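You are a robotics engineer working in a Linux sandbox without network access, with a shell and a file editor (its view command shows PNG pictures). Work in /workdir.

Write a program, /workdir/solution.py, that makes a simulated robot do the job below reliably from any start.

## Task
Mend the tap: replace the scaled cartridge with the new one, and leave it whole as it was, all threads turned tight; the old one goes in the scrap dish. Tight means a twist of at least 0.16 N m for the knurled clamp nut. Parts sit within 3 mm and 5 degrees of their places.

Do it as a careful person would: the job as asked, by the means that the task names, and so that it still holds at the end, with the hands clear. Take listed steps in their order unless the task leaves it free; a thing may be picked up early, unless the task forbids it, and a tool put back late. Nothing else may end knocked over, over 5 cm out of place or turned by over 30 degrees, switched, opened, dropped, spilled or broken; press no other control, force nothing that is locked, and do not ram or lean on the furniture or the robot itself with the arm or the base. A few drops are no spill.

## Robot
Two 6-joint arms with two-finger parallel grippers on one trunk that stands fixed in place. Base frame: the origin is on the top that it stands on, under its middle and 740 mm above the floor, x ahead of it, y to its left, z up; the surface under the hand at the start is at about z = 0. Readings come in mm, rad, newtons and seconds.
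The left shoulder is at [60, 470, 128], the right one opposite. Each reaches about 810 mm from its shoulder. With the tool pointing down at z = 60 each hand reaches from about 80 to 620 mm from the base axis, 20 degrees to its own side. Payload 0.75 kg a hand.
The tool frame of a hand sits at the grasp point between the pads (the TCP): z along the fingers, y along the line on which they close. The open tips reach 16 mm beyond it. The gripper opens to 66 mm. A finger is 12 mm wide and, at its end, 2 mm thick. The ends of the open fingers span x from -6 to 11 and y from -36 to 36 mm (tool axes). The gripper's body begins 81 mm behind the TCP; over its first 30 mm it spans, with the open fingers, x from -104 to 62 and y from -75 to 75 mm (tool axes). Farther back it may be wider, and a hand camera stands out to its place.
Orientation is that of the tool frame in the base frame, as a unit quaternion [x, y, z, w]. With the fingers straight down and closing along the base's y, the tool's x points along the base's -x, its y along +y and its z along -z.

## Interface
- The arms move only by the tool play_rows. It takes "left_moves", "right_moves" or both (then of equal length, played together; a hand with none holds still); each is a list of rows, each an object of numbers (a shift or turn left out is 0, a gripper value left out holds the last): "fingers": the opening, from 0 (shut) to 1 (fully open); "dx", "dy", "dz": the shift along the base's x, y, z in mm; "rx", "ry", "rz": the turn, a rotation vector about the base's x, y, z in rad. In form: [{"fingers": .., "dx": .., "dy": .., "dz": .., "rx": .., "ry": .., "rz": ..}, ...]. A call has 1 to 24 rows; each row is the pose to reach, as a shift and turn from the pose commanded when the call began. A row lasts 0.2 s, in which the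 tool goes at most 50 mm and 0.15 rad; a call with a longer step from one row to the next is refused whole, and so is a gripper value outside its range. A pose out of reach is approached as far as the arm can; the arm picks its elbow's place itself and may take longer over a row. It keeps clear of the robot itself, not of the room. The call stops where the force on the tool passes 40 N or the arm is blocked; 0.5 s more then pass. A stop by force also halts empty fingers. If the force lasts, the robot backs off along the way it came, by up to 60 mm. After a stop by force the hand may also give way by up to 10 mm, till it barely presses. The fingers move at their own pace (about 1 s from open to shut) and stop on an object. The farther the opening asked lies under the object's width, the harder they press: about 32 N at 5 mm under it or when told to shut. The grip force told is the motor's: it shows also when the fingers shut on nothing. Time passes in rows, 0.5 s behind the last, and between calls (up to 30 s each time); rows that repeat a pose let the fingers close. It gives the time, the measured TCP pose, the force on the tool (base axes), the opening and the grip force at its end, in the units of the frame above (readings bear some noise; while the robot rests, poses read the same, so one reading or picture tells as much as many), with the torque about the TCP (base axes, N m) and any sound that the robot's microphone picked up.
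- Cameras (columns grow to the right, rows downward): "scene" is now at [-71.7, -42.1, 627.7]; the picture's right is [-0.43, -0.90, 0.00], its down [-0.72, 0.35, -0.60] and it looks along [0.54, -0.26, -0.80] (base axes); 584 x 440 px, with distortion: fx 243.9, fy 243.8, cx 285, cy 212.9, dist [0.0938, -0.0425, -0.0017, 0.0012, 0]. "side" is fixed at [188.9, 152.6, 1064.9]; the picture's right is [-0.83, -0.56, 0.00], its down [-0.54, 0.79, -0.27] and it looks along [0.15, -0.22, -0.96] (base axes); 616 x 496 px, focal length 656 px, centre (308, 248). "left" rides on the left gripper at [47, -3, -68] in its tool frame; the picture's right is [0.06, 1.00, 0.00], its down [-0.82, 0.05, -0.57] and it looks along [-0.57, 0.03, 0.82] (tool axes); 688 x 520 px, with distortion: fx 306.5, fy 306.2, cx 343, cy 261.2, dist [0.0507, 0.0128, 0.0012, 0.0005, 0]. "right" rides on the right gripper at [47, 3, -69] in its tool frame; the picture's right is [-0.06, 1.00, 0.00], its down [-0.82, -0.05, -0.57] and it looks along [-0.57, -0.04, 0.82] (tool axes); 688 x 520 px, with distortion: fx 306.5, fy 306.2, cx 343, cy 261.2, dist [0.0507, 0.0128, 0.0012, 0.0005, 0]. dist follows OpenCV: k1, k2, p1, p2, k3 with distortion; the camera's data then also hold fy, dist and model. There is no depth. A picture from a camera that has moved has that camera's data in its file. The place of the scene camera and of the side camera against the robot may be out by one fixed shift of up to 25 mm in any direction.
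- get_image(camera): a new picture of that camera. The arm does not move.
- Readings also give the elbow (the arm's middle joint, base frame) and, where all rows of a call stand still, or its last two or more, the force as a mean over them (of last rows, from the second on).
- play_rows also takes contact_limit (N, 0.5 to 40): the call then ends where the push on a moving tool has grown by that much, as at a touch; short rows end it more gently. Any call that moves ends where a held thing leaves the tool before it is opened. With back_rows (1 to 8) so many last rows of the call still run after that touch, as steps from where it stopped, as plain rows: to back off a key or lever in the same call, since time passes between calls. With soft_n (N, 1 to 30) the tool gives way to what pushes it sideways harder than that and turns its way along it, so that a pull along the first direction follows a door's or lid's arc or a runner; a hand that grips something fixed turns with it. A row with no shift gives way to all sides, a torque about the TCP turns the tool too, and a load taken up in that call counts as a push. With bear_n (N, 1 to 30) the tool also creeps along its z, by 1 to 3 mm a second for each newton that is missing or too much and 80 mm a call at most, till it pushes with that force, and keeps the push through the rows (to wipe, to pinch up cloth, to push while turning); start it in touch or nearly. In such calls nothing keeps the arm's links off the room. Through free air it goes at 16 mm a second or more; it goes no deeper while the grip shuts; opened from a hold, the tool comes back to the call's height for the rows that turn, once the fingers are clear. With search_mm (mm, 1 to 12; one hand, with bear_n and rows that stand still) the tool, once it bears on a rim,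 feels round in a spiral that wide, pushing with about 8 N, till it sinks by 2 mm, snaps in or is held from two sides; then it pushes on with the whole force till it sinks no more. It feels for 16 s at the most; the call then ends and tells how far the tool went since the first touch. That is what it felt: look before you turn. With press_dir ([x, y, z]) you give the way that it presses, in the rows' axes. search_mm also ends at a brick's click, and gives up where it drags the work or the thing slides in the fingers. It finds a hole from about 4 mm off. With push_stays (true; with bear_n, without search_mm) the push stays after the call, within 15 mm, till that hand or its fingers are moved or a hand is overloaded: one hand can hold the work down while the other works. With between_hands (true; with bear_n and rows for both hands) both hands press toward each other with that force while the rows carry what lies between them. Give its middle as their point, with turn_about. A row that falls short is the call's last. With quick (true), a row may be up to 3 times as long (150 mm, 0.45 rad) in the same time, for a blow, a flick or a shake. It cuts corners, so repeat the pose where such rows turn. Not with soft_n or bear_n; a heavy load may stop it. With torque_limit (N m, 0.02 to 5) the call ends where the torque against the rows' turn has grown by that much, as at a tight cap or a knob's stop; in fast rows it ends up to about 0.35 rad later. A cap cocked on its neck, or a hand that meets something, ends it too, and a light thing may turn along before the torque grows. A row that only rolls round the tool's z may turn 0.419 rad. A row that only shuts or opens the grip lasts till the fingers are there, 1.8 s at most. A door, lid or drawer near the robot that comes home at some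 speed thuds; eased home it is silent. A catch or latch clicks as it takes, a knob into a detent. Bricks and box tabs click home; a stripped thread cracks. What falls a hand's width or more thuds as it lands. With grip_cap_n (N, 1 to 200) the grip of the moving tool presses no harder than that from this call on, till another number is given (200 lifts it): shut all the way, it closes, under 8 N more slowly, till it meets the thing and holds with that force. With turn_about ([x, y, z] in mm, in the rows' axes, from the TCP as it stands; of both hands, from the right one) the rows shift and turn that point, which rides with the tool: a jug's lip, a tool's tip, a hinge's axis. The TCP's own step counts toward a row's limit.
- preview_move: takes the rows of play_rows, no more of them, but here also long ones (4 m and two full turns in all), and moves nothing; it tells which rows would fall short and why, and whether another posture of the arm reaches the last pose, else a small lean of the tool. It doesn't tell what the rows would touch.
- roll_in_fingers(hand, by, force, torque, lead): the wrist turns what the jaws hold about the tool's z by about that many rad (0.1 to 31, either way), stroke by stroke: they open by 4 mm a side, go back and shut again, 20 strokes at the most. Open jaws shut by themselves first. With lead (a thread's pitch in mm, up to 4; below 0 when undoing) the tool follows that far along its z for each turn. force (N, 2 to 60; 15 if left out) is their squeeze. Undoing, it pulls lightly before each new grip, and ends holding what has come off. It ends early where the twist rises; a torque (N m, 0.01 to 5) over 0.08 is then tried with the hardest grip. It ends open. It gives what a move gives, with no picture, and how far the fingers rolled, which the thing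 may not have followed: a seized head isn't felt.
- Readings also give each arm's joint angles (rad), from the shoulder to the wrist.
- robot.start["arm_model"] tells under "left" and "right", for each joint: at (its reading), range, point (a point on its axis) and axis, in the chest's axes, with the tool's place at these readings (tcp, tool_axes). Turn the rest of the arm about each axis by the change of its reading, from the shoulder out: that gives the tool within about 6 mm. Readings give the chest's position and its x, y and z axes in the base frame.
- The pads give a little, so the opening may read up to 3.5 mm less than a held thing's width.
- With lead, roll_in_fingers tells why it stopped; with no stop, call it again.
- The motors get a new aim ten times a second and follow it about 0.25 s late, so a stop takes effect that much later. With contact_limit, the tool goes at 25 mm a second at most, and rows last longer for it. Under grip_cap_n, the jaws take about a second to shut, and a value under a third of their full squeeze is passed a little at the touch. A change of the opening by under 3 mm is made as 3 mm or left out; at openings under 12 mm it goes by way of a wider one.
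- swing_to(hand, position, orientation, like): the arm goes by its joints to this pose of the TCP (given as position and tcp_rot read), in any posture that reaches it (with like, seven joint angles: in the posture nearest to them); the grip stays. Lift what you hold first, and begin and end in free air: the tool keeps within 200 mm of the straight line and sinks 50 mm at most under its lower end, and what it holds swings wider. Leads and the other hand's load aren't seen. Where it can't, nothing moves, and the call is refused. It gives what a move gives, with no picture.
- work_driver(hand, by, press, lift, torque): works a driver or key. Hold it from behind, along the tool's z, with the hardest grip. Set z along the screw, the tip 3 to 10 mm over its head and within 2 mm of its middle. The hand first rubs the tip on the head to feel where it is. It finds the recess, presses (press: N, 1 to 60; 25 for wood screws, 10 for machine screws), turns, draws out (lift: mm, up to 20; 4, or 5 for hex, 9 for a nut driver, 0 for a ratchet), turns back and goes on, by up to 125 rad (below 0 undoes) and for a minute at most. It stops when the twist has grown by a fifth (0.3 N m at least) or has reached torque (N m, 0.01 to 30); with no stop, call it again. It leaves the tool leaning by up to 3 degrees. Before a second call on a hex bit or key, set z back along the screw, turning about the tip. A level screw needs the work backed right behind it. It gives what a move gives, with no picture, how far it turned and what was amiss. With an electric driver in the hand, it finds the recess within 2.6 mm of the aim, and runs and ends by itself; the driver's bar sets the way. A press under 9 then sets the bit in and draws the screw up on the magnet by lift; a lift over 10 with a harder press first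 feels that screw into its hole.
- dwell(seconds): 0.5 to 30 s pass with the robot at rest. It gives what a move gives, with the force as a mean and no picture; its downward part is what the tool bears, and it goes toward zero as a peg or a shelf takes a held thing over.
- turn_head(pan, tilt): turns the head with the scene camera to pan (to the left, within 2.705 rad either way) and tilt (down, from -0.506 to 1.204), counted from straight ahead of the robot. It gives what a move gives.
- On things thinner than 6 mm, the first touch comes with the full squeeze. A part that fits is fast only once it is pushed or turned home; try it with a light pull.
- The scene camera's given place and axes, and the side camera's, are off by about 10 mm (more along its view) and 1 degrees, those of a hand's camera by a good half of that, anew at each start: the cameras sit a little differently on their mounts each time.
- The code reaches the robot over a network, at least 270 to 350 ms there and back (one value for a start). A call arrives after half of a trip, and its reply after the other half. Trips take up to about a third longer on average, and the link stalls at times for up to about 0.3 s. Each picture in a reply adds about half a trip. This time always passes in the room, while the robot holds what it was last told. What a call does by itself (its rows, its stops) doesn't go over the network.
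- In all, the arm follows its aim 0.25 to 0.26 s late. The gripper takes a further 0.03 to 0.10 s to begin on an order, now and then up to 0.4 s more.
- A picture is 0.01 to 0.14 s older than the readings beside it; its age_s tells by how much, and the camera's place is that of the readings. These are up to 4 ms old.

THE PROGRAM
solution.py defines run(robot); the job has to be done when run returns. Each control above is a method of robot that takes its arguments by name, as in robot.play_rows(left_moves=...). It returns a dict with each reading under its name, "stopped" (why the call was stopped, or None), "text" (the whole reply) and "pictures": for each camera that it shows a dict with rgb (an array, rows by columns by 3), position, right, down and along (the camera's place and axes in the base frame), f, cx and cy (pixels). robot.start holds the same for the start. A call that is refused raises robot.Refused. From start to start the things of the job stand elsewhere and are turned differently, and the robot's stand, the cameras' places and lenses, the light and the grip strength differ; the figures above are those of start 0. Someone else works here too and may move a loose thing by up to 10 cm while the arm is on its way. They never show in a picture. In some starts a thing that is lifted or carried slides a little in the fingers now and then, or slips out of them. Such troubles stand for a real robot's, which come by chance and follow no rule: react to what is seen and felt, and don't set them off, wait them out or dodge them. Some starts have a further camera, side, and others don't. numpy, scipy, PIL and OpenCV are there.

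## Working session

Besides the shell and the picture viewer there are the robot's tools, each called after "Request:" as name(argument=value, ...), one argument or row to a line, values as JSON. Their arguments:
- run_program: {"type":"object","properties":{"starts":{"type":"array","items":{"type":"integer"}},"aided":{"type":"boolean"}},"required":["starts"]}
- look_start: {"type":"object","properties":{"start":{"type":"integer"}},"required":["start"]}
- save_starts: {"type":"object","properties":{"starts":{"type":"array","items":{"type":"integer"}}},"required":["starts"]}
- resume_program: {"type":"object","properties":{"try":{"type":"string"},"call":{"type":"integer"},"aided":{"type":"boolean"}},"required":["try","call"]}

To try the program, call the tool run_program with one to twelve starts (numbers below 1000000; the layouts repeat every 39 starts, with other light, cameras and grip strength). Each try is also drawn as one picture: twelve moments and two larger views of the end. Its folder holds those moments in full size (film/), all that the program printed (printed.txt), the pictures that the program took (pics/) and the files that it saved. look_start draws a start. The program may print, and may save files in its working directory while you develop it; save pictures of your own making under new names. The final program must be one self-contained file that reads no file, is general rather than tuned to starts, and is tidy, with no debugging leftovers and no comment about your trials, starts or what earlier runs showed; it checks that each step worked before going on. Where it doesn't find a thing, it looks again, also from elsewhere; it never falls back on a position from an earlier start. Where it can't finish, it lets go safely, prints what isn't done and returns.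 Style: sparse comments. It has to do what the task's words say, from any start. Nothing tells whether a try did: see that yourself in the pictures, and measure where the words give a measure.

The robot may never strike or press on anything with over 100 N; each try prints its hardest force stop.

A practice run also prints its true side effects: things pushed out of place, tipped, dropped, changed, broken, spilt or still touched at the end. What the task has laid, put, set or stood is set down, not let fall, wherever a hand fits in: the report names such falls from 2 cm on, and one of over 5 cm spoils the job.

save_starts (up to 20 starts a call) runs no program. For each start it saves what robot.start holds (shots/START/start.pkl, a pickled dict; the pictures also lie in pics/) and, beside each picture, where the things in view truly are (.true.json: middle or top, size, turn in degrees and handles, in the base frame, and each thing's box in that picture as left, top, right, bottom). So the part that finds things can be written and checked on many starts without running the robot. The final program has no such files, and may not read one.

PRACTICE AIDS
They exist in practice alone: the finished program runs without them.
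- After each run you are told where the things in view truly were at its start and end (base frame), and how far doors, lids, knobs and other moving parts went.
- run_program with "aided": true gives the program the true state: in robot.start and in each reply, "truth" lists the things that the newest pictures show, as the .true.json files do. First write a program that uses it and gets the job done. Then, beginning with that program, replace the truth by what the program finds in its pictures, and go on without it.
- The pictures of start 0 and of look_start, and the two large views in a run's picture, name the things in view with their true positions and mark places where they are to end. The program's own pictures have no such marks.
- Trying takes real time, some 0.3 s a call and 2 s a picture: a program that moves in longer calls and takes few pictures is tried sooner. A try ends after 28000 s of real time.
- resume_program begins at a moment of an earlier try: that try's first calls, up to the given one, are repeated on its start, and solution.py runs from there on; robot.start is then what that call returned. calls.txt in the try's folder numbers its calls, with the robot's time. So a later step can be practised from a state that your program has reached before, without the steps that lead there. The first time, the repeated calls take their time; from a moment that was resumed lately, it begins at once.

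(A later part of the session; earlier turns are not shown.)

```bash
cd /workdir && cat src/a_base.py
```

```text
from contextlib import contextmanager, suppress
from functools import partial

import cv2
import numpy as np
from scipy.spatial.transform import Rotation

UP = np.array([0.0, 0.0, 1.0])
FULL_OPEN = 66.0
TIP = 16.0
PAD = np.array([3.5, 0.0, TIP])


class Trouble(Exception):
    """The job can't go on."""


class Mishap(Trouble):
    """A step went wrong and may be tried again."""


def turn(axis, angle):
    """Rotation matrices about a base axis (0, 1, 2) for any array of angles."""
    angle = np.asarray(angle, float)
    i, j = (axis + 1) % 3, (axis + 2) % 3
    m = np.zeros(angle.shape + (3, 3))
    m[..., axis, axis] = 1
    m[..., i, i] = m[..., j, j] = np.cos(angle)
    m[..., j, i] = np.sin(angle)
    m[..., i, j] = -m[..., j, i]
    return m


def from_rotvec(v):
    return cv2.Rodrigues(np.asarray(v, float))[0]


def to_rotvec(m):
    return Rotation.from_matrix(m).as_rotvec()


def norm(v):
    return np.linalg.norm(v, axis=-1)


def unit(v):
    return v / (norm(v)[..., None] + 1e-12)


def wrap(angle):
    return (angle + np.pi) % (2 * np.pi) - np.pi


def frame(position=(0, 0, 0), rotation=np.eye(3)):
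    position, rotation = np.asarray(position, float), np.asarray(rotation, float)
    m = np.zeros(np.broadcast_shapes(position.shape[:-1], rotation.shape[:-2]) + (4, 4))
    m[..., :3, :3], m[..., :3, 3], m[..., 3, 3] = rotation, position, 1
    return m


def flat(x, y, yaw, z=0.0):
    return frame((x, y, z), turn(2, yaw))


def shifted(pose, by):
    return frame(pose[..., :3, 3] + by, pose[..., :3, :3])


def nudged(pose, six):
    return pose @ frame(six[:3], from_rotvec(six[3:]))


def apply(pose, points):
    return np.asarray(points, float) @ np.swapaxes(pose[..., :3, :3], -1, -2) + pose[..., None, :3, 3]


def heading(v):
    return np.arctan2(v[..., 1], v[..., 0])


def downward(yaw, tilt=0.0):
    """Tool axes: camera looking towards yaw, fingers leaning that way by tilt."""
    return turn(2, yaw) @ turn(1, np.pi - np.asarray(tilt))


def camera_pose(shot):
    u, _, v = np.linalg.svd(np.array([shot["right"], shot["down"], shot["along"]], float).T)
    return frame(shot["position"], u @ v)


class Arm:
    """Kinematics and motion of one arm. Joint vectors are true angles: reading + offset."""

    JOINTS = [0, 1, 3, 4, 5, 6]
    STIFFNESS = 1e3 * np.array([43, 200, 190, 10, 37, 10])

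    def __init__(self, robot, side):
        self.robot, self.side = robot, side
        model = robot.start["arm_model"][side]
        point = np.array(model["point"]) + robot.start["chest position"]
        at = np.array(model["at"])[self.JOINTS]
        self.limits = np.array(model["range"])[self.JOINTS]
        self.sense = np.sign(model["axis"][0][2])
        self.shoulder = point[1]
        upper = point[3] - point[1]
        self.upper = norm(upper)
        self.crook = np.arcsin(upper @ turn(2, self.sense * at[0])[:, 0] / self.upper) - at[1]
        self.fore = norm(point[5] - point[3])
        self.hand = norm(np.array(model["tcp"]) - model["point"][5])
        self.given_mount = np.linalg.inv(self.tool(at)) @ camera_pose(robot.start["pictures"][side])
        self.offset, self.sag, self.heard = np.zeros(6), np.zeros(6), ""
        self.take(robot.start)
        self.command = self.tool(self.reading)

    def links(self, q):
        """Elbow, wrist and tool frame."""
        q = np.moveaxis(np.asarray(q, float), -1, 0)
        base = turn(2, self.sense * q[0])
        elbow = self.shoulder + self.upper * (base @ turn(1, q[1] + self.crook))[..., 2]
        fore = base @ turn(1, q[1] + q[2] - np.pi / 2)
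        wrist = elbow + self.fore * fore[..., 0]
        axes = fore @ turn(0, self.sense * q[3]) @ turn(1, q[4]) @ turn(0, self.sense * q[5]) @ turn(1, np.pi / 2)
        return elbow, wrist, frame(wrist + self.hand * axes[..., 2], axes)

    def tool(self, q):
        return self.links(q)[2]

    def joints(self, pose, roll=0.0):
        """Inverse kinematics; a pose out of reach gives a straight elbow."""
        w = pose[..., :3, 3] - self.hand * pose[..., :3, 2] - self.shoulder
        yaw, d = heading(w), norm(w)
        bend = np.arccos(np.clip((d * d - self.upper**2 - self.fore**2) / (2 * self.upper * self.fore), -1, 1))
        lean = np.arccos(w[..., 2] / d) - np.arctan2(self.fore * np.sin(bend), self.upper + self.fore * np.cos(bend))
        fore = turn(2, yaw) @ turn(1, lean + bend - np.pi / 2)
        m = np.swapaxes(fore, -1, -2) @ pose[..., :3, :3] @ turn(1, -np.pi / 2)
        last = self.sense * np.arctan2(m[..., 0, 1], m[..., 0, 2])
        return np.stack([self.sense * yaw, lean - self.crook, bend + self.crook,
                         self.sense * np.arctan2(m[..., 1, 0], -m[..., 2, 0]),
                         np.arccos(np.clip(m[..., 0, 0], -1, 1)), roll + wrap(last - roll)], -1)

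    def spare(self, q):
        """Distance from the joint limits, the straight elbow and the straight wrist."""
        low, high = self.limits.T.copy()
        low[2], low[3], high[3], low[4] = self.crook + 0.15, -1.5, 1.5, 0.3
        return np.minimum(q - self.offset - low, high - q + self.offset).min(-1)

    @property
    def q(self):
        return self.reading + self.offset

    @property
    def pose(self):
        return self.tool(self.q)

    @property
    def tips(self):
        return apply(self.pose, [PAD])[0]

    def take(self, reply):
        q = np.array(reply[self.side + "_joint angles"])[self.JOINTS]
        # The position reading is finer than the joint readings.
        here = self.tool(q)[:3, 3]
        jac = (self.tool(q + 1e-4 * np.eye(6))[:, :3, 3] - here).T / 1e-4
        miss = np.array(reply[self.side + "_position"]) - here
        self.reading = q + jac.T @ np.linalg.solve(jac @ jac.T + 150**2 * np.eye(3), miss)
        self.width = reply[self.side + "_gripper_width"]
        self.squeeze = reply[self.side + "_finger_force"]
        self.force = np.array(reply[self.side + "_wrist_force"])
        self.moment = np.array(reply[self.side + "_moment"])
        self.heard += str(reply.get("heard", ""))

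    def resistance(self, way):
        """The force against going up (1) or down (-1): the mean of what elbow and shoulder tell, less friction."""
        _, wrist, tool = self.links(self.reading)
        out = unit((wrist - self.shoulder) * (1, 1, 0))
        by_shoulder = np.cross(wrist - self.shoulder, self.force) @ np.cross(out, UP) / ((tool[:3, 3] - self.shoulder) @ out)
        return -way * (self.force[2] + by_shoulder) / 2 - 2

    def band(self, q):
        """How far a command has to lead each joint before friction lets it move."""
        reach = norm((self.tool(q)[:3, 3] - self.shoulder)[:2])
        return np.array([1.6, 0.023 * reach, 5.2, 2.0, 2.0, 2.0]) * 1e-3

    def sides(self):
        """Where the command lies within each joint's band, from -1 to 1."""
        return np.clip((self.joints(self.command, self.reading[5]) - self.reading - self.sag) / self.band(self.q), -1, 1)

    def swing(self, pose):
        """Goes to a pose as it is read; from then on the command is known."""
        like = np.insert(self.joints(pose), 2, 0.0)
        reply = self.robot.swing_to(hand=self.side, position=pose[:3, 3].tolist(), like=like.tolist(),
                                    orientation=Rotation.from_matrix(pose[:3, :3]).as_quat().tolist())
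        self.take(reply)
        self.command = self.tool(self.reading) if reply["stopped"] else pose

    def play(self, commands, fingers=None, **options):
        """Sends commanded tool poses as rows; returns why the call stopped, or None."""
        rows, spin = [], np.zeros(3)
        for pose in commands:
            v = to_rotvec(pose[:3, :3] @ self.command[:3, :3].T)
            spin = min(v, v - 2 * np.pi * unit(v), key=lambda w: norm(w - spin))
            values = np.r_[pose[:3, 3] - self.command[:3, 3], spin]
            rows.append(dict(zip(("dx", "dy", "dz", "rx", "ry", "rz"), map(float, values))))
            if fingers is not None:
                rows[-1]["fingers"] = float(np.clip(fingers / FULL_OPEN, 0, 1))
        reply = self.robot.play_rows(**{self.side + "_moves": rows}, **options)
        self.take(reply)
        self.command = self.tool(self.reading) if reply["stopped"] else commands[-1]
        if reply["stopped"]:
            dbg("   STOP", reply["stopped"], "|", reply["text"][:300])
        return reply["stopped"]

    def obey(self, commands, fingers=None):
        """Sends commanded joint vectors, one a row."""
        for i in range(0, len(commands), 24):
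            stopped = self.play(list(self.tool(commands[i:i + 24])), fingers)
            if stopped:
                raise Mishap("the " + self.side + " arm stopped: " + stopped)

    def follow(self, path, fingers=None):
        """Runs along joint vectors, one a row, leading each joint by its friction band."""
        side, mark, commands = self.sides(), self.q, []
        for q in path:
            moves = np.abs(q - mark) > 8e-4
            side, mark = np.where(moves, np.sign(q - mark), side), np.where(moves, q, mark)
            commands.append(mark - self.offset + self.sag + self.band(q) * side)
        self.obey(commands + commands[-1:] * 2, fingers)
        self.sag = np.clip(self.sag + mark - self.q, -0.05, 0.05)

    def sweep(self, *stops):
        """Rows through joint vectors, straight in joint space, eased at both ends."""
        path = np.concatenate([stops[:1]] + [np.linspace(a, b, 13)[1:] for a, b in zip(stops, stops[1:])])
        poses = self.tool(path)
        shift = norm(np.diff(poses[:, :3, 3], axis=0))
        angle = norm(to_rotvec(poses[1:, :3, :3] @ np.swapaxes(poses[:-1, :3, :3], 1, 2)))
        rows = np.r_[0, np.cumsum(np.maximum(shift / 30, angle / 0.11) + 1e-6)]
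        n = int(np.ceil(rows[-1]))
        pace = np.r_[0.5, np.ones(n - 1), 0.35, 0.15] if n > 1 else np.ones(1)
        return list(np.array([np.interp(np.cumsum(pace) / pace.sum() * rows[-1], rows, q) for q in path.T]).T)

    def slide(self, pose, step=10.0):
        """Moves the tool in a straight line."""
        here = self.pose
        way, spin = pose[:3, 3] - here[:3, 3], to_rotvec(pose[:3, :3] @ here[:3, :3].T)
        n = max(1, int(np.ceil(max(norm(way) / step, norm(spin) / 0.08))))
        self.follow([self.joints(frame(here[:3, 3] + way * t, from_rotvec(spin * t) @ here[:3, :3]), self.q[5])
                     for t in np.arange(1, n + 1) / n])

    def settle(self, pose, point, across=0.5, height=1.0):
        """Comes down in free air till a point of the tool is where the pose has it."""
        point = np.r_[point, 1]
        for n in range(9):
            miss = (pose @ point - self.pose @ point)[:3]
            spin = to_rotvec(pose[:3, :3] @ self.pose[:3, :3].T)
            dbg("      settle", n, miss, np.degrees(spin))
            if norm(miss[:2]) < across + 0.08 * n and abs(miss[2]) < height and norm(spin) < 0.03:
                return
            if norm(miss[:2]) > 5 or norm(spin) > 0.03 or not -9 < miss[2] < height:
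                self.slide(shifted(pose, 4 * UP))
                continue
            near = self.tool(self.q + 1e-4 * np.eye(6))
            jac = np.c_[(near @ point - self.pose @ point)[:, :3],
                        40 * to_rotvec(near[:, :3, :3] @ self.pose[:3, :3].T)].T / 1e-4
            dq = np.linalg.solve(jac, np.eye(6)[2] * miss[2] * 0.85 * (miss[2] < -height))
            # Sideways corrections are left to the joints with the least friction.
            light = [0, 3, 4, 5]
            if norm(miss[:2]) > 0.7 * across:
                dq[light] += 0.8 * np.linalg.lstsq(jac[:, light], np.r_[miss[:2], 0, 40 * spin], rcond=None)[0]
            self.follow([self.q + dq])

    def drive(self, way, longest=4.0, aim=None):
        """Goes straight up (1) or down (-1) step by step. Yields how far it is held back, and by what force."""
        line, side = shifted(self.pose, -self.pose[2, 3] * UP), self.sides()
        aim = self.tips if aim is None else aim
        lag, step, trim = 0.0, min(4.0, longest), np.zeros(6)
        while lag < 100:
            height = self.pose[2, 3]
            path = self.joints(shifted(line, np.outer(height + way * step * np.array([0, 0.5, 1, 1]), UP)), self.q[5])
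            side = np.where(np.abs(path[2] - path[0]) > 1e-4 * step, np.sign(path[2] - path[0]), side)
            # The lag is taken up by bending each joint as an upright force does, so nothing pushes sideways.
            jac = (apply(self.tool(self.q + 1e-4 * np.eye(6)), [PAD])[:, 0] - self.tips).T / 1e-4
            bend = jac[2] / self.STIFFNESS
            lead = self.band(self.q) * side + way * lag * bend / (jac[2] @ bend) + trim
            self.obey(path[1:] - self.offset + self.sag + lead)
            went, miss = way * (self.pose[2, 3] - height), (aim - self.tips)[:2]
            lag = max(0.0, lag + step - went)
            step = min(2 * step, longest) if lag < 3 else min(7.0, 2 * longest) if went < 1.5 else 3.0
            trim[[0, 4]] += np.linalg.lstsq(jac[:2, [0, 4]], 0.7 * unit(miss) * max(norm(miss) - 0.4, 0), rcond=None)[0]
            trim = np.clip(trim, -0.025, 0.025) * (0.9, 0, 0, 0, 1, 0)
            dbg("      drive lag", lag, "res", self.resistance(way), "went", went, "miss", miss, "z", self.pose[2, 3], "F", self.force, self.width, self.heard)
            yield lag, self.resistance(way)

    def relax(self):
        """Takes the push off."""
        self.play([self.tool(self.reading + self.sag)] * 2)

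    def roll(self, angle, step=0.4, **options):
        """Turns the last joint alone, clockwise as seen from behind the tool."""
        angles = np.linspace(0, angle, int(np.ceil(abs(angle) / step)) + 1)[1:]
        return self.play(list(self.command @ frame(rotation=turn(2, np.r_[angles, angle]))), **options)

    def grip(self, opening, force=200):
        self.play([self.command] * 3, fingers=opening, grip_cap_n=force)
```

```bash
cd /workdir && cat src/b_see.py src/c_parts.py
```

```text
BOARD_TOP = 8.0
BOARD_HALF = np.array([165.0, 340.0])
BOARD_COLOUR = np.array([96.0, 120.0, 103.0], np.float32)
PLATE_TOP = 21.7
PLATE_HALF = np.array([74.8, 59.8])
DISH_HALF = np.array([55.0, 55.0])
AXIS_ON_PLATE = -20.0
# Outline of a finger as its camera sees it: tool x, distance from the pad, tool z.
FINGER = np.array([[22, 80, -30], [22, 30, -30], [16.9, 26.2, -30], [9.2, 0.1, 16], [-0.8, 0, 15.6], [-24.4, 6.6, -50]])


def greenness(rgb):
    return rgb[..., 1] - (rgb[..., 0] + rgb[..., 2]) / 2


def sample(image, uv):
    shape = uv.shape[:-1]
    uv = uv.reshape(-1, 2).astype(np.float32)
    grid = np.resize(uv, (len(uv) // 4096 + 1, min(4096, len(uv) + 1), 2))
    values = cv2.remap(image, grid, None, cv2.INTER_LINEAR, borderMode=cv2.BORDER_REPLICATE)
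    return values.reshape((-1,) + image.shape[2:])[:len(uv)].reshape(shape + image.shape[2:])


def grid(*axes):
    return np.stack(np.meshgrid(*axes, indexing="ij"), -1)


class Picture:
    """A picture in colours scaled to those of the board, with the camera's model."""

    def __init__(self, shot, arm=None):
        self.shot, self.arm, self.colours = shot, arm, {}
        if arm:
            self.reading, self.width = arm.reading, arm.width
        rgb = cv2.GaussianBlur(shot["rgb"].astype(np.float32), (0, 0), 0.8)
        some = rgb[::4, ::4].reshape(-1, 3)
        level = some.mean(1)
        board = some[(level > 45) & (greenness(some) > 0.11 * level) & (np.abs(some[:, 2] / (some[:, 1] + 1) - 0.78) < 0.22)]
        self.rgb = rgb * BOARD_COLOUR / np.median(board, 0) if len(board) > 200 else rgb
        self.green = greenness(self.rgb)
        self.grey = self.rgb.mean(2)
        self.root = np.sqrt(self.rgb + 10)
        self.glare = np.clip((rgb.min(2) - 170) / 40, 0, 1)
        self.free = np.ones(self.grey.shape, np.float32)
        self.camera = camera_pose(shot)

    def project(self, points, camera=None):
        camera = self.camera if camera is None else camera
        p = (points - camera[:3, 3]) @ camera[:3, :3]
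        depth = np.maximum(p[..., 2], 1.0)
        x, y = p[..., 0] / depth, p[..., 1] / depth
        k1, k2, p1, p2, k3 = self.shot["dist"]
        r = np.minimum(x * x + y * y, 3.0)
        a = 1 + r * (k1 + r * (k2 + r * k3))
        return np.stack([self.shot["f"] * (x * a + 2 * p1 * x * y + p2 * (r + 2 * x * x)) + self.shot["cx"],
                         self.shot["fy"] * (y * a + p1 * (r + 2 * y * y) + 2 * p2 * x * y) + self.shot["cy"]], -1)

    def likeness(self, colour):
        """How much each pixel is of a colour, from 0 to 1."""
        if colour not in self.colours:
            r, g, b = np.moveaxis(self.rgb, -1, 0) / (self.grey + 8)
            green = np.minimum(g - (r + b) / 2 - 0.05, g - r) / 0.06
            amount = {"green": green, "not green": 1 - green,
                      "white": np.minimum(1 - green, np.minimum((self.grey - 55) / 20, (0.45 - np.abs(r - b)) / 0.15)),
                      "tan": np.minimum(np.minimum(r - b - 0.08, r - g + 0.02), 0.35 - r + g) / 0.06,
                      "red": np.minimum(r - g - 0.3, 0.35 - g + b) / 0.2,
                      "brass": np.maximum(np.minimum(g - b - 0.25, r - g + 0.15) / 0.2, 0.8 * self.glare),
                      "blue": (b - np.maximum(r, g) - 0.08) / 0.15}[colour]
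            self.colours[colour] = np.clip(amount, 0, 1).astype(np.float32)
        return self.colours[colour]

    def shows(self, uv):
        return sample(self.free, uv) > 0.5

    def mask_fingers(self, mount):
        free = np.zeros(self.grey.shape, np.uint8)
        free[3:-3, 3:-3] = 1
        if self.arm:
            for side in (-1, 1):
                corners = finger_outline(self.width, side)
                line = np.concatenate([np.linspace(a, b, 8) for a, b in zip(corners, corners[1:])])
                uv = np.clip(self.project(line, mount), -2000, 2000)
                uv = np.r_[uv, [[uv[-1, 0], 2000], [side * 2000, 2000], [side * 2000, uv[0, 1]]]].astype(np.int32)
                cv2.fillPoly(free, [uv], 0)
                cv2.polylines(free, [uv], True, 0, 5)
        self.free = free.astype(np.float32)

    def normals(self, points, outward, along, camera):
        """Pixels of edge points, and the edge's normals in the picture."""
        uv = self.project(points, camera)
        normal = unit(self.project(points + 0.2 * along, camera) - uv)[:, ::-1] * (1, -1)
        side = np.sign(((self.project(points + 0.2 * outward, camera) - uv) * normal).sum(1))
        return uv, normal * side[:, None]

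    def find_edges(self, channel, uv, normal, reach, least):
        """The strongest rise of a channel along each normal, and the grey before and behind it."""
        steps = np.arange(-np.ceil(reach.max()) - 3, np.ceil(reach.max()) + 3.1, 0.5)
        line = uv[:, None] + normal[:, None] * steps[:, None]
        along = normal[:, None, ::-1] * (1, -1)
        profile = np.mean([sample(channel, line + along * k) for k in range(-2, 3)], 0)
        rise, steps = profile[:, 6:] - profile[:, :-6], steps[3:-3]
        best = np.where(np.abs(steps) <= reach[:, None], rise, -np.inf).argmax(1)
        a, b, c = (rise[np.arange(len(uv)), best + k] for k in (-1, 0, 1))
        found = uv + normal * (steps[best] + 0.25 * np.clip((a - c) / np.minimum(a - 2 * b + c, -1e-6), -2, 2))[:, None]
        good = (b > least) & (b >= a) & (b >= c)
        return found, good, sample(self.grey, found - 2.5 * normal), sample(self.grey, found + 2.5 * normal)

    def find_rectangle(self, half, height, colour, yaws):
        """Searches the work top for a green, red or dark rectangle. Returns a score, and its place and yaw."""
        step = 3.0
        spots = grid(np.arange(60, 660, step), np.arange(-560, 560, step), [height])[:, :, 0]
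        uv = self.project(spots)
        rgb = sample(self.rgb, uv)
        level = rgb.mean(-1) + 5
        green = np.clip(greenness(rgb) / level / 0.08 - 1, -1, 1)
        plain = (np.ptp(rgb, axis=-1) < 0.45 * level) & (level < 135)
        alike = {"green": green, "dark": np.where((green < 0) & ~plain, 0.1, -green),
                 "red": 1.5 * sample(self.likeness("red"), uv) - 0.5}[colour]
        alike = (alike * self.shows(uv)).astype(np.float32)
        span = np.arange(-np.ceil(norm(half) / step) - 6, np.ceil(norm(half) / step) + 7) * step
        best = (-1.0, None)
        for yaw in yaws:
            inside = (half - np.abs(grid(span, span) @ turn(2, yaw)[:2, :2])).min(-1)
            kernel = np.clip(inside / step, -1, 1) * (np.abs(inside) < 15)
            score = cv2.filter2D(alike, -1, (kernel / np.abs(kernel).sum()).astype(np.float32),
                                 borderType=cv2.BORDER_CONSTANT)
            if score.max() > best[0]:
                best = score.max(), np.r_[spots.reshape(-1, 3)[score.argmax(), :2], yaw]
        return best


def in_sight(points, picture, blockers, margin=-0.15):
    shown = np.ones(len(points), bool)
    for part, pose in blockers:
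        back = np.linalg.inv(pose)
        shown &= ~part.hides(apply(back, points), apply(back, picture.camera[None, :3, 3])[0], margin)
    return shown


def finger_outline(width, side):
    return (FINGER + (0, width / 2, 0)) * (1, side, 1)


def rectangle_outline(half, top, eye, count):
    """Points, outward and edge directions of the outline of a slab on the board, seen from eye."""
    points, outward = [], []
    for out in np.array([(1, 0), (0, 1), (-1, 0), (0, -1)]):
        line = half * (out + np.linspace(-0.96, 0.96, count)[:, None] * out[::-1])
        points.append(np.c_[line, np.full(count, BOARD_TOP if (eye[:2] - half * out) @ out > 0 else top)])
        outward += [np.r_[out, 0]] * count
    return np.vstack(points), np.array(outward), np.cross(UP, outward)


class Survey:
    """Kalman filter of the joints' offsets, the cameras' mounts and the places of board and tap."""

    OFFSET = {"left": slice(0, 6), "right": slice(12, 18)}
    MOUNT = {"left": slice(6, 12), "right": slice(18, 24)}
    HEAD, BOARD, PLATE, SWAY = slice(24, 30), slice(30, 33), slice(33, 36), slice(36, 42)
    HAND_DOUBT = [0.025] * 6 + [7.0] * 3 + [0.007] * 3
    DOUBT = np.array(HAND_DOUBT * 2 + [20.0] * 3 + [0.02] * 3 + [60.0, 60.0, 0.3] * 2 + [8e-4] * 6)

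    def __init__(self):
        self.x = np.zeros(len(self.DOUBT))
        self.cov = np.diag(self.DOUBT**2)

    @property
    def board(self):
        return flat(*self.x[self.BOARD])

    @property
    def tap(self):
        return flat(*self.x[self.PLATE]) @ flat(AXIS_ON_PLATE, 0, 0)

    def doubt_tap(self, mm):
        self.cov[self.PLATE, self.PLATE] += np.diag([mm, mm, mm / 100])**2

    def mount(self, arm, x=None):
        return nudged(arm.given_mount, (self.x if x is None else x)[self.MOUNT[arm.side]])

    def cameras(self, picture, x):
        """The camera's pose in the base, and in the frames of the things it is checked on."""
        arm = picture.arm
        if arm:
            mount = self.mount(arm, x)
            camera = arm.tool(picture.reading + x[self.OFFSET[arm.side]] + x[self.SWAY]) @ mount
        else:
            mount = camera = nudged(camera_pose(picture.shot), x[self.HEAD])
        return {"base": camera, "fingers": mount, "board": np.linalg.inv(flat(*x[self.BOARD])) @ camera,
                "plate": np.linalg.inv(flat(*x[self.PLATE])) @ camera}

    def place(self, picture):
        cameras = self.cameras(picture, self.x)
        picture.camera = cameras["base"]
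        picture.mask_fingers(cameras["fingers"])
        return cameras

    def outline(self, picture, thing, camera):
        if thing == "board":
            points, outward, along = rectangle_outline(BOARD_HALF, BOARD_TOP, camera[:3, 3], 40)
            return points, -outward, along
        if thing == "plate":
            return rectangle_outline(PLATE_HALF, PLATE_TOP, camera[:3, 3], 25)
        points, outward, along = [], [], []
        for side in (-1, 1):
            corners = finger_outline(picture.width, side)
            for i, first, last, out in ((2, 0.7, 0.95, (1, 0, 0)), (3, 0.2, 0.8, (0, -side, 0)), (4, 0.08, 0.55, (0, -side, 0))):
                way = corners[i + 1] - corners[i]
                points += list(corners[i] + np.linspace(first, last, 6)[:, None] * way)
                outward += [out] * 6
                along += [unit(way)] * 6
        return np.array(points), np.array(outward, float), np.array(along)

    def misses(self, picture, marks):
        """How far the marked points lie from where they are seen, and how that changes with the state."""
        def at(x):
            cameras = self.cameras(picture, x)
            return np.concatenate([((picture.project(points, cameras[thing]) - uv) * normal).sum(1)
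                                   for thing, (points, uv, normal) in marks.items()])
        miss, steps = at(self.x), 1e-3 * self.DOUBT
        return miss, np.array([at(self.x + step) - miss for step in np.diag(steps)]).T / steps

    def correct(self, picture, marks, prior, noise):
        mean, cov = prior
        for _ in range(3):
            miss, jac = self.misses(picture, marks)
            weight = 1 / (noise**2 + 2 * miss**2)
            known = np.linalg.inv(cov)
            self.cov = np.linalg.inv(known + jac.T @ (weight[:, None] * jac))
            self.x = self.x - self.cov @ (jac.T @ (weight * miss) + known @ (self.x - mean))

    def marks(self, picture, things, least_reach, blockers):
        """Edges found near where the things' outlines should be, and the share of each that agrees."""
        cameras, marks, shares = self.place(picture), {}, {}
        for thing in things:
            points, outward, along = self.outline(picture, thing, cameras[thing])
            uv, normal = picture.normals(points, outward, along, cameras[thing])
            jac = self.misses(picture, {thing: (points, uv, normal)})[1]
            reach = np.clip(3 * np.sqrt(((jac @ self.cov) * jac).sum(1)), least_reach, 25)
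            if thing == "fingers":
                found, good, before, _ = picture.find_edges(np.minimum(picture.grey, 95), uv, normal, reach, 14)
                shown, good = np.ones(len(uv), bool), good & (before < 70)
            else:
                found, good, before, behind = picture.find_edges(picture.green, uv, normal, reach, 4)
                shown = picture.shows(uv) & picture.shows(found)
                shown &= in_sight(apply(picture.camera @ np.linalg.inv(cameras[thing]), points), picture, blockers, 1.5)
                good &= shown & ((thing == "plate") | (before > 0.9 * behind))
            marks[thing] = points[good], found[good], normal[good]
            shares[thing] = (good & (norm(found - uv) < 1.5)).sum(), shown.sum()
        return marks, shares

    def update(self, picture, things=("board", "plate"), guess=None, blockers=()):
        """Takes in a picture. Returns how many outline points of each thing agree, of how many in view."""
        self.x[self.SWAY] = self.cov[self.SWAY] = self.cov[:, self.SWAY] = 0
        self.cov[self.SWAY, self.SWAY] = np.diag(self.DOUBT[self.SWAY]**2)
        prior = self.x.copy(), self.cov.copy()
        if guess:
            self.place(picture)
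            marks = {}
            for thing, pose in guess.items():
                camera = np.linalg.inv(flat(*pose)) @ picture.camera
                points, outward, along = self.outline(picture, thing, camera)
                marks[thing] = (points, *picture.normals(points, outward, along, camera))
            self.correct(picture, marks, prior, 25.0)
        for least_reach, noise in ((6, 6.0), (4, 3.0), (3, 1.5), (2.5, 1.0)):
            self.correct(picture, self.marks(picture, things, least_reach, blockers)[0], prior, noise)
        if picture.arm:
            picture.arm.offset = self.x[self.OFFSET[picture.arm.side]] + self.x[self.SWAY]
        return self.marks(picture, things, 2.5, blockers)[1]

    def search_plate(self, picture):
        self.place(picture)
        yaws = self.x[self.PLATE][2] + np.radians(np.arange(-90, 90, 4))
        return picture.find_rectangle(PLATE_HALF, (BOARD_TOP + PLATE_TOP) / 2, "dark", yaws)


def circle(radius, z, count):
    return radius * turn(2, np.linspace(0, 2 * np.pi, count, endpoint=False))[..., 0] + z * UP


class Part:
    """A round part, with its frame in the middle of its underside.

    solid: radius, bottom and top of its stacked cylinders; limb: the same, after a distance along x.
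    edges: radius and height of circles that show; faces: the same, with the colour seen from above.
    seat: height of the underside on the tap; tip: how far above that the fingertips hold it.
    entry: height of the underside at which it meets its first close fit.
    ledge: radius and height at which fingertips can push it down; snaps: it is heard going home.
    """

    def __init__(self, name, solid, edges=(), faces=(), seat=0, tip=0, entry=0, ledge=None, snaps=False, limb=()):
        self.name, self.edges, self.faces, self.seat, self.tip, self.entry = name, edges, faces, seat, tip, entry
        self.ledge, self.snaps = ledge, snaps
        self.solid, self.limb = np.array(solid, float), np.array(limb, float).reshape(-1, 4)
        self.blocks = np.vstack([np.insert(self.solid, 0, 0, 1), self.limb])
        self.radius, self.height = self.solid[:, 0].max(), self.solid[:, 2].max()
        self.posts = np.array([(x, 0, radius, top) for x, radius, _, top in self.blocks])
        # The pose is counted from the tap while the part is on it.
        self.on_tap, self.pose, self.lost = False, None, False

    def put_on_tap(self):
        self.on_tap, self.pose = True, flat(0, 0, 0, self.seat)

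    def hides(self, points, eye, margin=-0.15):
        ray = eye - points
        hidden = np.zeros(len(points), bool)
        for x, radius, bottom, top in self.blocks:
            start = points[:, :2] - (x, 0)
            nearest = -(start * ray[:, :2]).sum(1) / ((ray[:, :2]**2).sum(1) + 1e-9)
            ends = np.sort((np.array([[bottom + 0.2], [top - 0.2]]) - points[:, 2]) / (ray[:, 2] + 1e-9), 0)
            t = np.clip(nearest, np.maximum(ends[0], 0), ends[1])
            hidden |= (ends[1] > 0) & (norm(start + t[:, None] * ray[:, :2]) < radius + margin)
        return hidden

    def outline(self, pose, eye):
        """Points and directions of the edges that show from eye."""
        eye = (eye - pose[:3, 3]) @ pose[:3, :3]
        points = [circle(radius, z, int(12 + 2 * radius)) for radius, z in self.edges]
        along = [unit(np.cross(UP, ring)) for ring in points]
        for radius, bottom, top in self.solid:
            if norm(eye[:2]) > 1.05 * radius and top - bottom > 5:
                z = np.linspace(bottom + 1.5, top - 1.5, int((top - bottom) / 4))
                for side in (-1, 1):
                    out = turn(2, heading(eye) + side * np.arccos(radius / norm(eye[:2])))[:, 0]
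                    points.append(radius * out + z[:, None] * UP)
                    along.append(np.tile(UP, (len(z), 1)))
        points, along = np.vstack(points), np.vstack(along)
        shown = ~self.hides(points, eye)
        return apply(pose, points[shown]), along[shown] @ pose[:3, :3].T

    def match(self, picture, pose, moves, pivot, others=()):
        """Scores the outline after each move (a shift and a turn about the pivot)."""
        eye = picture.camera[:3, 3]
        points, along = self.outline(pose, eye)
        shown = in_sight(points, picture, others)
        if shown.sum() < 8:
            return np.zeros(len(moves))
        points, along = points[shown], along[shown]
        normal = picture.normals(points, unit(np.cross(along, points - eye)), along, picture.camera)[1]
        uv = picture.project(points + moves[:, None, :3] + np.cross(moves[:, None, 3:], points - pivot))
        apart = np.sort(np.abs(((uv - uv[len(uv) // 2]) * normal).sum(-1)).max(1))
        across = normal * np.clip(0.6 * apart[min(len(apart) - 1, 4)], 1.0, 4.0)
        contrast = norm(sample(picture.root, uv + across) - sample(picture.root, uv - across))
        shown = picture.shows(uv)
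        return (shown * contrast / (contrast + 1.0)).sum(1) / np.maximum(shown.sum(1), 0.5 * len(points) + 1)

    def fit(self, picture, pose, ways, pivot=None, first=9, others=()):
        """Searches along the ways (each the largest move), finer and finer. Returns the pose and its score."""
        ways, count = np.array(ways, float), first
        pivot = pose[:3, 3] if pivot is None else pivot
        while True:
            steps = grid(*[np.linspace(-1, 1, count)] * len(ways)).reshape(-1, len(ways))
            scores = self.match(picture, pose, steps @ ways, pivot, others) - 1e-4 * norm(steps)
            move = steps[scores.argmax()] @ ways
            pose = frame(pivot + move[:3], from_rotvec(move[3:])) @ frame(-pivot) @ pose
            pivot = pivot + move[:3]
            ways, count = ways * 2.4 / (count - 1), 5
            if np.abs(ways * (1, 1, 1, 30, 30, 30)).max() < 0.08:
                return pose, scores.max()

    def colour_match(self, picture, poses, rings=None):
        """For each pose, how well the faces' colours agree, and how much of them is in view."""
        agree, shown = [], []
        for radius, z, colour in rings or self.faces:
            uv = picture.project(apply(poses, circle(radius, z, 12)))
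            shown.append(picture.shows(uv))
            agree.append(sample(picture.likeness(colour), uv) * shown[-1])
        return np.mean(agree, (0, -1)) / np.maximum(np.mean(shown, (0, -1)), 0.4), np.mean(shown, (0, -1))

    def search(self, pictures, places):
        """Scores places for the part standing there, with the board round it."""
        poses, total, views = frame(places), 0.0, 0.0
        for picture in pictures:
            agree, shown = self.colour_match(picture, poses)
            round_it = self.colour_match(picture, poses, [(self.radius + 5, self.solid[0, 2], "green")])[0]
            total, views = total + shown * agree * np.minimum(0.3 + round_it, 0.8 + 0.2 * round_it), views + shown
        return total / np.maximum(views, 0.6 + 0.1 * len(pictures))


def lever_turn(picture, pose):
    """By how much the lever is turned from the pose, told by the red and the blue dot on it; else zero."""
    span = np.arange(-16, 16.1, 0.25)
    points = grid(span, span, [24.3])[:, :, 0]
    rgb = sample(picture.rgb, picture.project(apply(pose, points)))
    dots = []
    for channel in (0, 2):
        tint = (rgb[..., channel] - np.delete(rgb, channel, -1).max(-1)) / (rgb.mean(-1) + 25)
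        peaks = cv2.GaussianBlur(tint, (0, 0), 5) - cv2.GaussianBlur(tint, (0, 0), 16)
        peaks[norm(points[..., :2]) > 12] = 0
        near = norm(points - points.reshape(-1, 3)[peaks.argmax()]) < 5.5
        low, high = np.percentile(tint[near], (25, 90))
        if high - low < 0.1:
            return 0.0
        dots.append(points[near & (tint > (low + high) / 2)].mean(0))
    return wrap(heading(dots[0] - dots[1]) + np.pi / 2) if 11 < norm(dots[0] - dots[1]) < 15.5 else 0.0


def make_cartridge(name, body, boss):
    return Part(name, [(15, 0, 36), (10, 36, 51), (5, 51, 74)], [(15, 0), (15, 36), (10, 36), (10, 51), (5, 51), (5, 74)],
                [(12.5, 36, body), (12.5, 26, body), (7.5, 51, boss), (2, 73, "brass")],
                seat=98, tip=24, entry=116, ledge=(12, 36))


def make_parts():
    return [
        Part("tap", [(26, PLATE_TOP, 98), (19, 98, 116)], limb=[(x, 16, 76, 96) for x in range(36, 109, 12)]),
        Part("lever", [(24, 0, 20.5), (20, 20.5, 24.3)], [(24, 0), (24, 20.5), (20, 24.3)], [(15, 24.3, "not green")],
             seat=160, tip=4, entry=172, ledge=(8, 24.3), snaps=True,
             limb=[(x, 13, 14 + x / 6, 25 + x / 6) for x in range(26, 87, 10)]),
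        Part("shroud", [(26, 0, 60.8), (25.6, 60.8, 61.4)], [(26, 0), (25.6, 61.4), (8.2, 61.4)],
             [(13, 61.4, "not green"), (22, 61.4, "not green")],
             seat=98, tip=30, entry=145, ledge=(15, 61.4), snaps=True),
        Part("limiter ring", [(14.9, 0, 8)], [(14.9, 0), (14.9, 8), (5.7, 8)], [(8, 8, "red"), (12.5, 8, "red")],
             seat=149, tip=3.5, entry=172, ledge=(9, 8)),
        Part("clamp nut", [(22.8, 0, 41.2)], [(22.8, 0), (22.8, 41.2), (11, 41.2)],
             [(14, 41, "brass"), (20, 41, "brass")], seat=104, tip=16, entry=116),
        Part("thrust collar", [(14.9, 0, 8)], [(14.9, 0), (14.9, 8), (10.9, 8)], [(13, 8, "white")],
             seat=134, tip=4, entry=149, ledge=(12, 8)),
        make_cartridge("old cartridge", "tan", "tan"), make_cartridge("new cartridge", "blue", "white"),
        Part("scrap dish", [(70, 0, 12)], faces=[(25, 4, "red"), (45, 6, "red")])]
```

```bash
cd /workdir && cat src/d_plan.py src/e_job.py
```

```text
# Things stand in the way as posts: x, y, radius, top.
PLATE_POSTS = [(x, y, 42, 23) for x in (-25, 20, 65) for y in (-30, 30)]
POLE = [(0, 0, 60, 700)]
DISH_FLOOR = 12.0


def placed(pose, posts):
    posts = np.array(posts, float).reshape(-1, 4)
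    return np.c_[apply(pose, posts[:, :3] * (1, 1, 0))[:, :2], posts[:, 2], posts[:, 3] + pose[2, 3]]


def hand_points(opening):
    """Points on the fingers, the camera and the gripper's body, in the tool frame."""
    fingers = [(x, side * (opening / 2 + out), TIP - back)
               for back in (0, 15, 30, 50, 70) for x in (-1 - 0.36 * back, 9 + 0.35 * back)
               for out in (0.1 * back, 3 + 0.5 * back) for side in (-1, 1)]
    camera = [(x, y, -58) for x in (35, 66) for y in (-24, 0, 24)]
    body = [(x, y, -81) for x in np.linspace(-104, 62, 5) for y in np.linspace(-75, 75, 5)]
    return np.array(fingers + camera + body, float)


def load_points(part, in_hand):
    """Points on the underside and the handle of a held part, in the tool frame."""
    handle = [(x + radius, y, bottom) for x, radius, bottom, _ in part.limb[::2] for y in (-radius, radius)]
    return apply(in_hand, np.vstack([circle(part.radius, 0, 8), [(0, 0, 0)], np.reshape(handle, (-1, 3))]))


def clearance(arm, q, points, posts, board):
    """Least distance of hand and forearm from the posts and from what stands round the board."""
    elbow, wrist, tool = arm.links(q)
    limb = [wrist + (tool[..., :3, 3] - wrist) * t for t in (0.2, 0.45)] + [wrist + (elbow - wrist) * t for t in np.linspace(0, 1, 8)]
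    p = np.concatenate([apply(tool, points), np.stack(limb, -2)], -2).astype(np.float32)
    thick = np.r_[np.zeros(len(points)), np.full(len(limb), 42.0)]
    least = np.full(p.shape[:-1], np.inf)
    for x, y, radius, top in posts:
        least = np.minimum(least, np.maximum(np.hypot(p[..., 0] - x, p[..., 1] - y) - radius, p[..., 2] - top))
    local = apply(np.linalg.inv(board), p)
    behind = 0.87 * (BOARD_HALF[0] + 15 + 0.55 * local[..., 2] - local[..., 0])
    beside = np.maximum(BOARD_HALF[1] + 25 - np.abs(local[..., 1]), local[..., 2] - 120)
    beside = np.where(thick > 0, np.inf, beside)
    return (np.minimum(least, np.minimum(behind, beside)) - thick).min(-1)


def grasp_pose(part, pose, yaw, tilt):
    """The tool's pose that holds a part, for any arrays of part poses, yaws and tilts."""
    axes = downward(yaw, tilt)
    return frame(pose[..., :3, 3] + pose[..., :3, 2] * (part.tip + 5 * np.abs(np.sin(tilt))[..., None]) - axes @ PAD, axes)


def within_reach(arm, pose):
    """The pose, drawn toward the shoulder as far as needed."""
    wrist = pose[:3, 3] - arm.hand * pose[:3, 2] - arm.shoulder
    most = np.sqrt(max((arm.upper + arm.fore - 9)**2 - wrist[2]**2, 1e4))
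    return shifted(pose, -unit(wrist * (1, 1, 0)) * max(0.0, norm(wrist[:2]) - most))


def route(arm, goal, points, posts, board):
    """Joint rows to a pose: the lowest way that keeps clear, or else the clearest."""
    start, end = arm.q, arm.joints(goal)
    wanted = min(18.0, clearance(arm, np.array([start, end]), points, posts, board).min() - 2.5)
    top, best = max(arm.pose[2, 3], goal[2, 3]), (-np.inf, None)
    for height, lift_start, lift_end in [(top, 0, 0), (top, 1, 1)] + [
            (top + more, *lifts) for more in (25, 60, 110, 170, 240) for lifts in ((0, 1), (1, 0), (1, 1))]:
        stops = [start]
        for pose, q, lifted in ((arm.pose, start, lift_start), (goal, end, lift_end)):
            if lifted and height > pose[2, 3] + 3:
                for rise in np.linspace(0, height - pose[2, 3], 4)[1:][::1 if q is start else -1]:
                    stops.append(arm.joints(within_reach(arm, shifted(pose, rise * UP)), q[5]))
        rows = arm.sweep(*stops, end)
        dense = np.concatenate([np.linspace(a, b, 4)[1:] for a, b in zip([start] + rows, rows)])
        room = clearance(arm, dense, points, posts, board).min()
        if room >= wanted:
            return rows
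        best = max(best, (room, rows), key=lambda found: found[0])
    if best[0] < min(wanted, 3.0):
        raise Mishap("no clear way for the " + arm.side + " hand")
    return best[1]


TILTS = np.radians([0, 4, 8, 12, 16, 21, 27])
ALONG_X, ALONG_Y, ALONG_Z, ABOUT_X, ABOUT_Y = np.eye(6)[:5]
ROCKING = [0.18 * ABOUT_X, 0.18 * ABOUT_Y]
CLEAR_HEIGHT = 80.0
LEAST_OUTLINE, LEAST_COLOUR = 0.33, 0.45


class Bench:
    """Knows where things stand, looks at them, and moves the hands between them."""

    def __init__(self, robot):
        self.robot = robot
        self.arms = [Arm(robot, side) for side in ("left", "right")]
        self.survey = Survey()
        self.parts = make_parts()
        self.body, self.lever, self.shroud, self.ring, self.nut, self.collar, self.old, self.new, self.dish = self.parts
        for part in self.parts[:7]:
            part.put_on_tap()
        self.facing_known = False
        self.arm = self.held = self.in_hand = self.around = None

    def where(self, part):
        if part is self.held:
            return self.arm.pose @ self.in_hand
        return self.survey.tap @ part.pose if part.on_tap else part.pose

    def standing(self, without=None):
        return [(part, self.where(part)) for part in self.parts if part is not without and part.pose is not None]

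    def stack_top(self, without=None):
        return max(p.pose[2, 3] + p.height for p in self.parts if p.on_tap and p not in (without, self.held))

    def on_axis(self, part, height):
        """The part's pose at a height over the tap, in line with what it has to pass."""
        guide = (self.new if self.new.on_tap and part in (self.collar, self.ring, self.lever) else self.body).pose
        return self.survey.tap @ flat(*(guide[:2, 3] + guide[:2, 2] * (min(height, part.entry) - guide[2, 3])), 0, height)

    def posts(self, without=None, column=True):
        posts = [POLE, placed(self.survey.tap, PLATE_POSTS)]
        if not self.facing_known:
            posts.append(placed(flat(*self.survey.x[Survey.PLATE]), [(0, 0, 125, 200)]))
        for part, pose in self.standing(without):
            if part is not self.held and (column or not part.on_tap or part is self.body):
                posts.append(placed(pose, part.posts if column or not part.on_tap else part.posts[2:]))
        return np.vstack(posts)

    def home(self, arm):
        return frame(arm.shoulder + (240, 0, 200), downward(0.0))

    def use(self, arm):
        if self.arm not in (arm, None):
            self.travel(self.home(self.arm))
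        self.arm = arm

    def travel(self, pose, opening=None):
        arm = self.arm
        points = hand_points(max(arm.width, opening or 0))
        if self.held:
            points = np.vstack([points, load_points(self.held, self.in_hand)])
        arm.follow(route(arm, pose, points, self.posts(), self.survey.board), opening)

    def picture(self, arm=None):
        camera = arm.side if arm else "scene"
        return Picture(self.robot.get_image(camera=camera)["pictures"][camera], arm)

    def take_in(self, picture, things=("board", "plate"), search=False):
        """Updates the survey; if the tap is in view but not where it was, it is sought."""
        survey = self.survey
        before = survey.x.copy(), survey.cov.copy()
        blockers = self.standing() if self.facing_known else ()
        agree = 0
        if not search:
            agree, shown = survey.update(picture, things, None, blockers)["plate"]
            dbg("   look", agree, shown, survey.tap[:2, 3], np.degrees(heading(survey.tap[:3, 0])), survey.x[survey.SWAY] * 1e3)
            if shown < 24 or agree > 0.45 * shown:
                return shown >= 15 and agree > 0.45 * shown
            survey.x, survey.cov = before[0].copy(), before[1].copy()
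            survey.doubt_tap(60)
        guess = survey.search_plate(picture)[1]
        better, shown = survey.update(picture, things, {"plate": guess})["plate"]
        dbg("   search", better, shown, survey.tap[:2, 3], guess)
        if better > max(35, agree + 15, 0.5 * shown):
            return True
        survey.x, survey.cov = before
        survey.place(picture)
        return False

    def look(self):
        self.survey.doubt_tap(1.0)
        picture = self.picture(self.arm)
        self.take_in(picture)
        for part, pose in self.standing(self.held):
            if not part.on_tap and not part.lost and self.is_gone(part, picture):
                self.find(part, [picture], pose[:3, 3])
        return picture

    def is_gone(self, part, picture):
        """Whether the picture shows bare board where the part should be."""
        bare, shown = part.colour_match(picture, part.pose, [(radius, z, "green") for radius, z, _ in part.faces])
        return bare > 0.8 and shown > 0.8

    def viewpoints(self, arm, centre, count):
        """Poses that show a place in postures as different as can be."""
        rng, n = np.random.default_rng(1), 1500
        outward = heading(centre - arm.shoulder)
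        lean = outward + rng.normal(0, 0.7, n)
        axes = turn(2, lean) @ turn(1, -rng.uniform(0, 0.6, n)) @ downward(outward - lean + rng.uniform(-1.9, 1.9, n))
        sight = unit(np.c_[rng.uniform(-0.4, -0.22, n), rng.uniform(-0.2, 0.2, n), np.ones(n)])
        sight = sight * rng.uniform(240, 370, (n, 1)) + arm.given_mount[:3, 3]
        poses = frame(centre - (axes @ sight[..., None])[..., 0], axes)
        q = arm.joints(poses)
        room = clearance(arm, q, hand_points(FULL_OPEN), self.posts(), self.survey.board)
        good = np.flatnonzero((arm.spare(q) > 0.2) & (room > 35) & (poses[:, 2, 3] > 130))
        if len(good) < count:
            return []
        chosen = [good[np.argmax(np.minimum(room[good], 75) - 30 * np.abs(q[good, 5]))]]
        while len(chosen) < count:
            apart = norm((q[good, None] - q[chosen]) * (2, 1.5, 1, 1.5, 1.5, 0.6)).min(1)
            chosen.append(good[apart.argmax()])
        return poses[chosen[:1] + sorted(chosen[1:], key=lambda i: q[i, 5])]

    def overview(self):
        """Finds board and tap with the head camera."""
        survey = self.survey
        for pan, tilt in ((0.0, 0.95), (0.3, 1.05), (-0.3, 0.85)):
            self.robot.turn_head(pan=pan, tilt=tilt)
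            picture = self.picture()
            survey.place(picture)
            board = picture.find_rectangle(BOARD_HALF, BOARD_TOP, "green", np.radians(np.arange(-30, 31, 2)))[1]
            plate = survey.search_plate(picture)[1]
            survey.x[Survey.BOARD], survey.x[Survey.PLATE] = board, plate
            if survey.update(picture, guess={"board": board, "plate": plate})["plate"][0] >= 35:
                return picture
            survey.__init__()
        raise Trouble("the tap was not found")

    def calibrate(self):
        """Looks at tap and board from many sides, to learn where the hands and the things truly are."""
        for arm in self.arms:
            arm.swing(self.home(arm))
        pictures, everything = [self.overview()], ("board", "plate", "fingers")
        for arm in sorted(self.arms, key=lambda a: -norm(a.shoulder - self.survey.tap[:3, 3])):
            self.use(arm)
            seen = 0
            for pose in self.viewpoints(arm, np.r_[self.survey.x[Survey.PLATE][:2], PLATE_TOP], 8):
                self.travel(pose)
                picture = self.picture(arm)
                if self.take_in(picture, everything, search=seen < 2):
                    pictures.append(picture)
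                    seen += 1
                if seen == 3 and not self.facing_known:
                    self.find_facing(pictures[-3:])
            if seen < 4:
                raise Trouble("the " + arm.side + " hand's camera did not find the tap")
        self.survey.cov = np.diag(Survey.DOUBT**2)
        for picture in pictures:
            self.take_in(picture, everything if picture.arm else everything[:2])
        dbg("calib", np.degrees(self.survey.x[:6]), self.survey.x[6:9], np.degrees(self.survey.x[12:18]), self.survey.x[18:21])
        for picture in pictures:
            self.survey.place(picture)
        for part in (self.dish, self.new):
            if not self.find(part, pictures):
                self.seek(part, self.survey.board[:3, 3])
        return True

    def find_facing(self, pictures):
        """The plate looks the same from both ends; the column stands nearer to one."""
        scores = []
        for _ in range(2):
            self.survey.x[Survey.PLATE][2] += np.pi
            for picture in pictures:
                self.survey.place(picture)
            scores.append(sum(part.fit(picture, self.where(part), [3 * ALONG_X, 3 * ALONG_Y], first=5)[1]
                              for picture in pictures for part in (self.lever, self.shroud)))
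        dbg("facing", np.array(scores))
        self.survey.x[Survey.PLATE][2] += np.pi * (scores[0] > scores[1])
        self.facing_known = True

    def measure(self, part, picture, pose, ways, pivot=None, first=9):
        """The part's pose near the given one, and a score that is zero if it isn't there."""
        start = pose
        pose, outline = part.fit(picture, pose, ways, pivot, first, self.standing(part))
        colour = part.colour_match(picture, pose)[0]
        spin = lever_turn(picture, pose) if part is self.lever else 0.0
        dbg("   measure", part.name, "outline", outline, "colour", colour, (pose - start)[:3, 3], "tilt", np.degrees(pose[:2, 2]), "spin", np.degrees(spin), "at", pose[:3, 3])
        if outline < LEAST_OUTLINE or colour < LEAST_COLOUR:
            return pose, 0.0
        return pose @ flat(0, 0, spin), outline

    def confirm(self, part, picture, across=7.0, height=0.0):
        """Whether a standing part is seen about where it should be; notes its place."""
        pose, ways = self.where(part), [across * ALONG_X, across * ALONG_Y]
        if part.on_tap and part in (self.old, self.new):
            pose, ways = self.on_axis(part, pose[2, 3]), ROCKING
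        pose, score = self.measure(part, picture, pose, ways + [height * ALONG_Z] * (height > 0))
        if score:
            part.pose = np.linalg.inv(self.survey.tap) @ pose if part.on_tap else pose
        return score > 0

    def expect(self, part, picture, across=7.0, height=0.0):
        if not self.confirm(part, picture, across, height):
            part.lost = True
            raise Mishap("the " + part.name + " isn't where it should be")

    def find(self, part, pictures, near=None):
        """Searches pictures for a loose part standing on the board."""
        if part is self.dish:
            return self.find_dish(pictures)
        places = grid(*[np.arange(-half - 20, half + 20, 3.0) for half in BOARD_HALF], [BOARD_TOP]).reshape(-1, 3)
        places, posts = apply(self.survey.board, places), self.posts(part)
        if near is not None:
            places = places[norm(places - near) < 150]
        places = places[(norm(places[:, None, :2] - posts[:, :2]) - posts[:, 2]).min(1) > min(part.radius, 20) - 25]
        scores = part.search(pictures, places)
        yaw = heading((self.survey.tap if part.pose is None else part.pose)[:3, 0])
        for _ in range(4):
            if scores.max(initial=0) < 0.3:
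                break
            close = norm(places - places[scores.argmax()]) < part.radius
            pose = flat(*places[close & (scores > 0.93 * scores.max())].mean(0)[:2], yaw, BOARD_TOP)
            dbg("  find", part.name, scores.max(), pose[:2, 3])
            score = 1.0
            if len(pictures) == 1:
                pose, score = self.measure(part, pictures[0], pose, [7 * ALONG_X, 7 * ALONG_Y])
            if score:
                part.on_tap, part.pose, part.lost = False, pose, False
                return True
            scores[close] = 0
        return False

    def find_dish(self, pictures):
        found = [picture.find_rectangle(DISH_HALF, 26, "red", np.radians(np.arange(0, 90, 6))) for picture in pictures]
        best = np.argmax([score for score, _ in found])
        pose = flat(*found[best][1], BOARD_TOP)
        seen = found[best][0] > 0.22 and self.dish.colour_match(pictures[best], pose)[0] > LEAST_COLOUR
        dbg("  find dish", found[best], self.dish.colour_match(pictures[best], pose))
        if seen:
            self.dish.pose, self.dish.lost = pose, False
        return seen

    def find_on_tap(self, part, picture):
        pose, score = self.measure(part, picture, self.on_axis(part, part.seat + 7), [5 * ALONG_X, 5 * ALONG_Y, 10 * ALONG_Z], first=11)
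        if score:
            part.on_tap, part.pose, part.lost = True, np.linalg.inv(self.survey.tap) @ pose, False
        return score > 0

    def locate(self, part):
        """Finds a lost part again."""
        near, picture = self.where(part)[:3, 3] * (1, 1, 0), self.look()
        at_tap = part.edges and norm(near - self.survey.tap[:3, 3]) < 60
        if not (at_tap and self.find_on_tap(part, picture) or self.find(part, [picture], near)):
            self.seek(part, near + BOARD_TOP * UP, at_tap)

    def seek(self, part, near, at_tap=False):
        """Looks for a part from several sides, first near a place, then all over the board."""
        centres = [near] + list(apply(self.survey.board, [(0, y, BOARD_TOP) for y in (-220, 0, 220)]))
        for centre in centres:
            self.use(min(self.arms, key=lambda arm: norm(arm.shoulder - centre)))
            for pose in self.viewpoints(self.arm, centre, 3):
                self.travel(pose, FULL_OPEN)
                picture = self.look()
                if self.find(part, [picture]) or at_tap and self.find_on_tap(part, picture):
                    return
        raise Trouble("the " + part.name + " was not found")

    def look_in_hand(self):
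        """Measures how the held part sits between the fingers."""
        picture, part, tool = self.look(), self.held, self.arm.pose
        x, y, z = np.c_[tool[:3, :3].T, np.zeros((3, 3))]
        pitch, best = np.roll(y, 3), 0.0
        # A turn in the fingers is believed only where it fits clearly better.
        for ways in ([4 * x, y, 4 * z], [4 * x, y, 4 * z, 0.1 * pitch], [10 * x, 10 * z, 0.3 * pitch]):
            pose, score = self.measure(part, picture, self.where(part), ways, self.arm.tips, 7)
            if score > best + 0.015 + 0.25 / part.height:
                best, self.in_hand = score, np.linalg.inv(tool) @ pose
        dbg("   in hand", self.in_hand[:3, 3], np.degrees(self.in_hand[:2, 2]), "width", self.arm.width)
        tru(part)
        if not best:
            raise Mishap("the " + part.name + " isn't seen between the fingers")
        return picture
```

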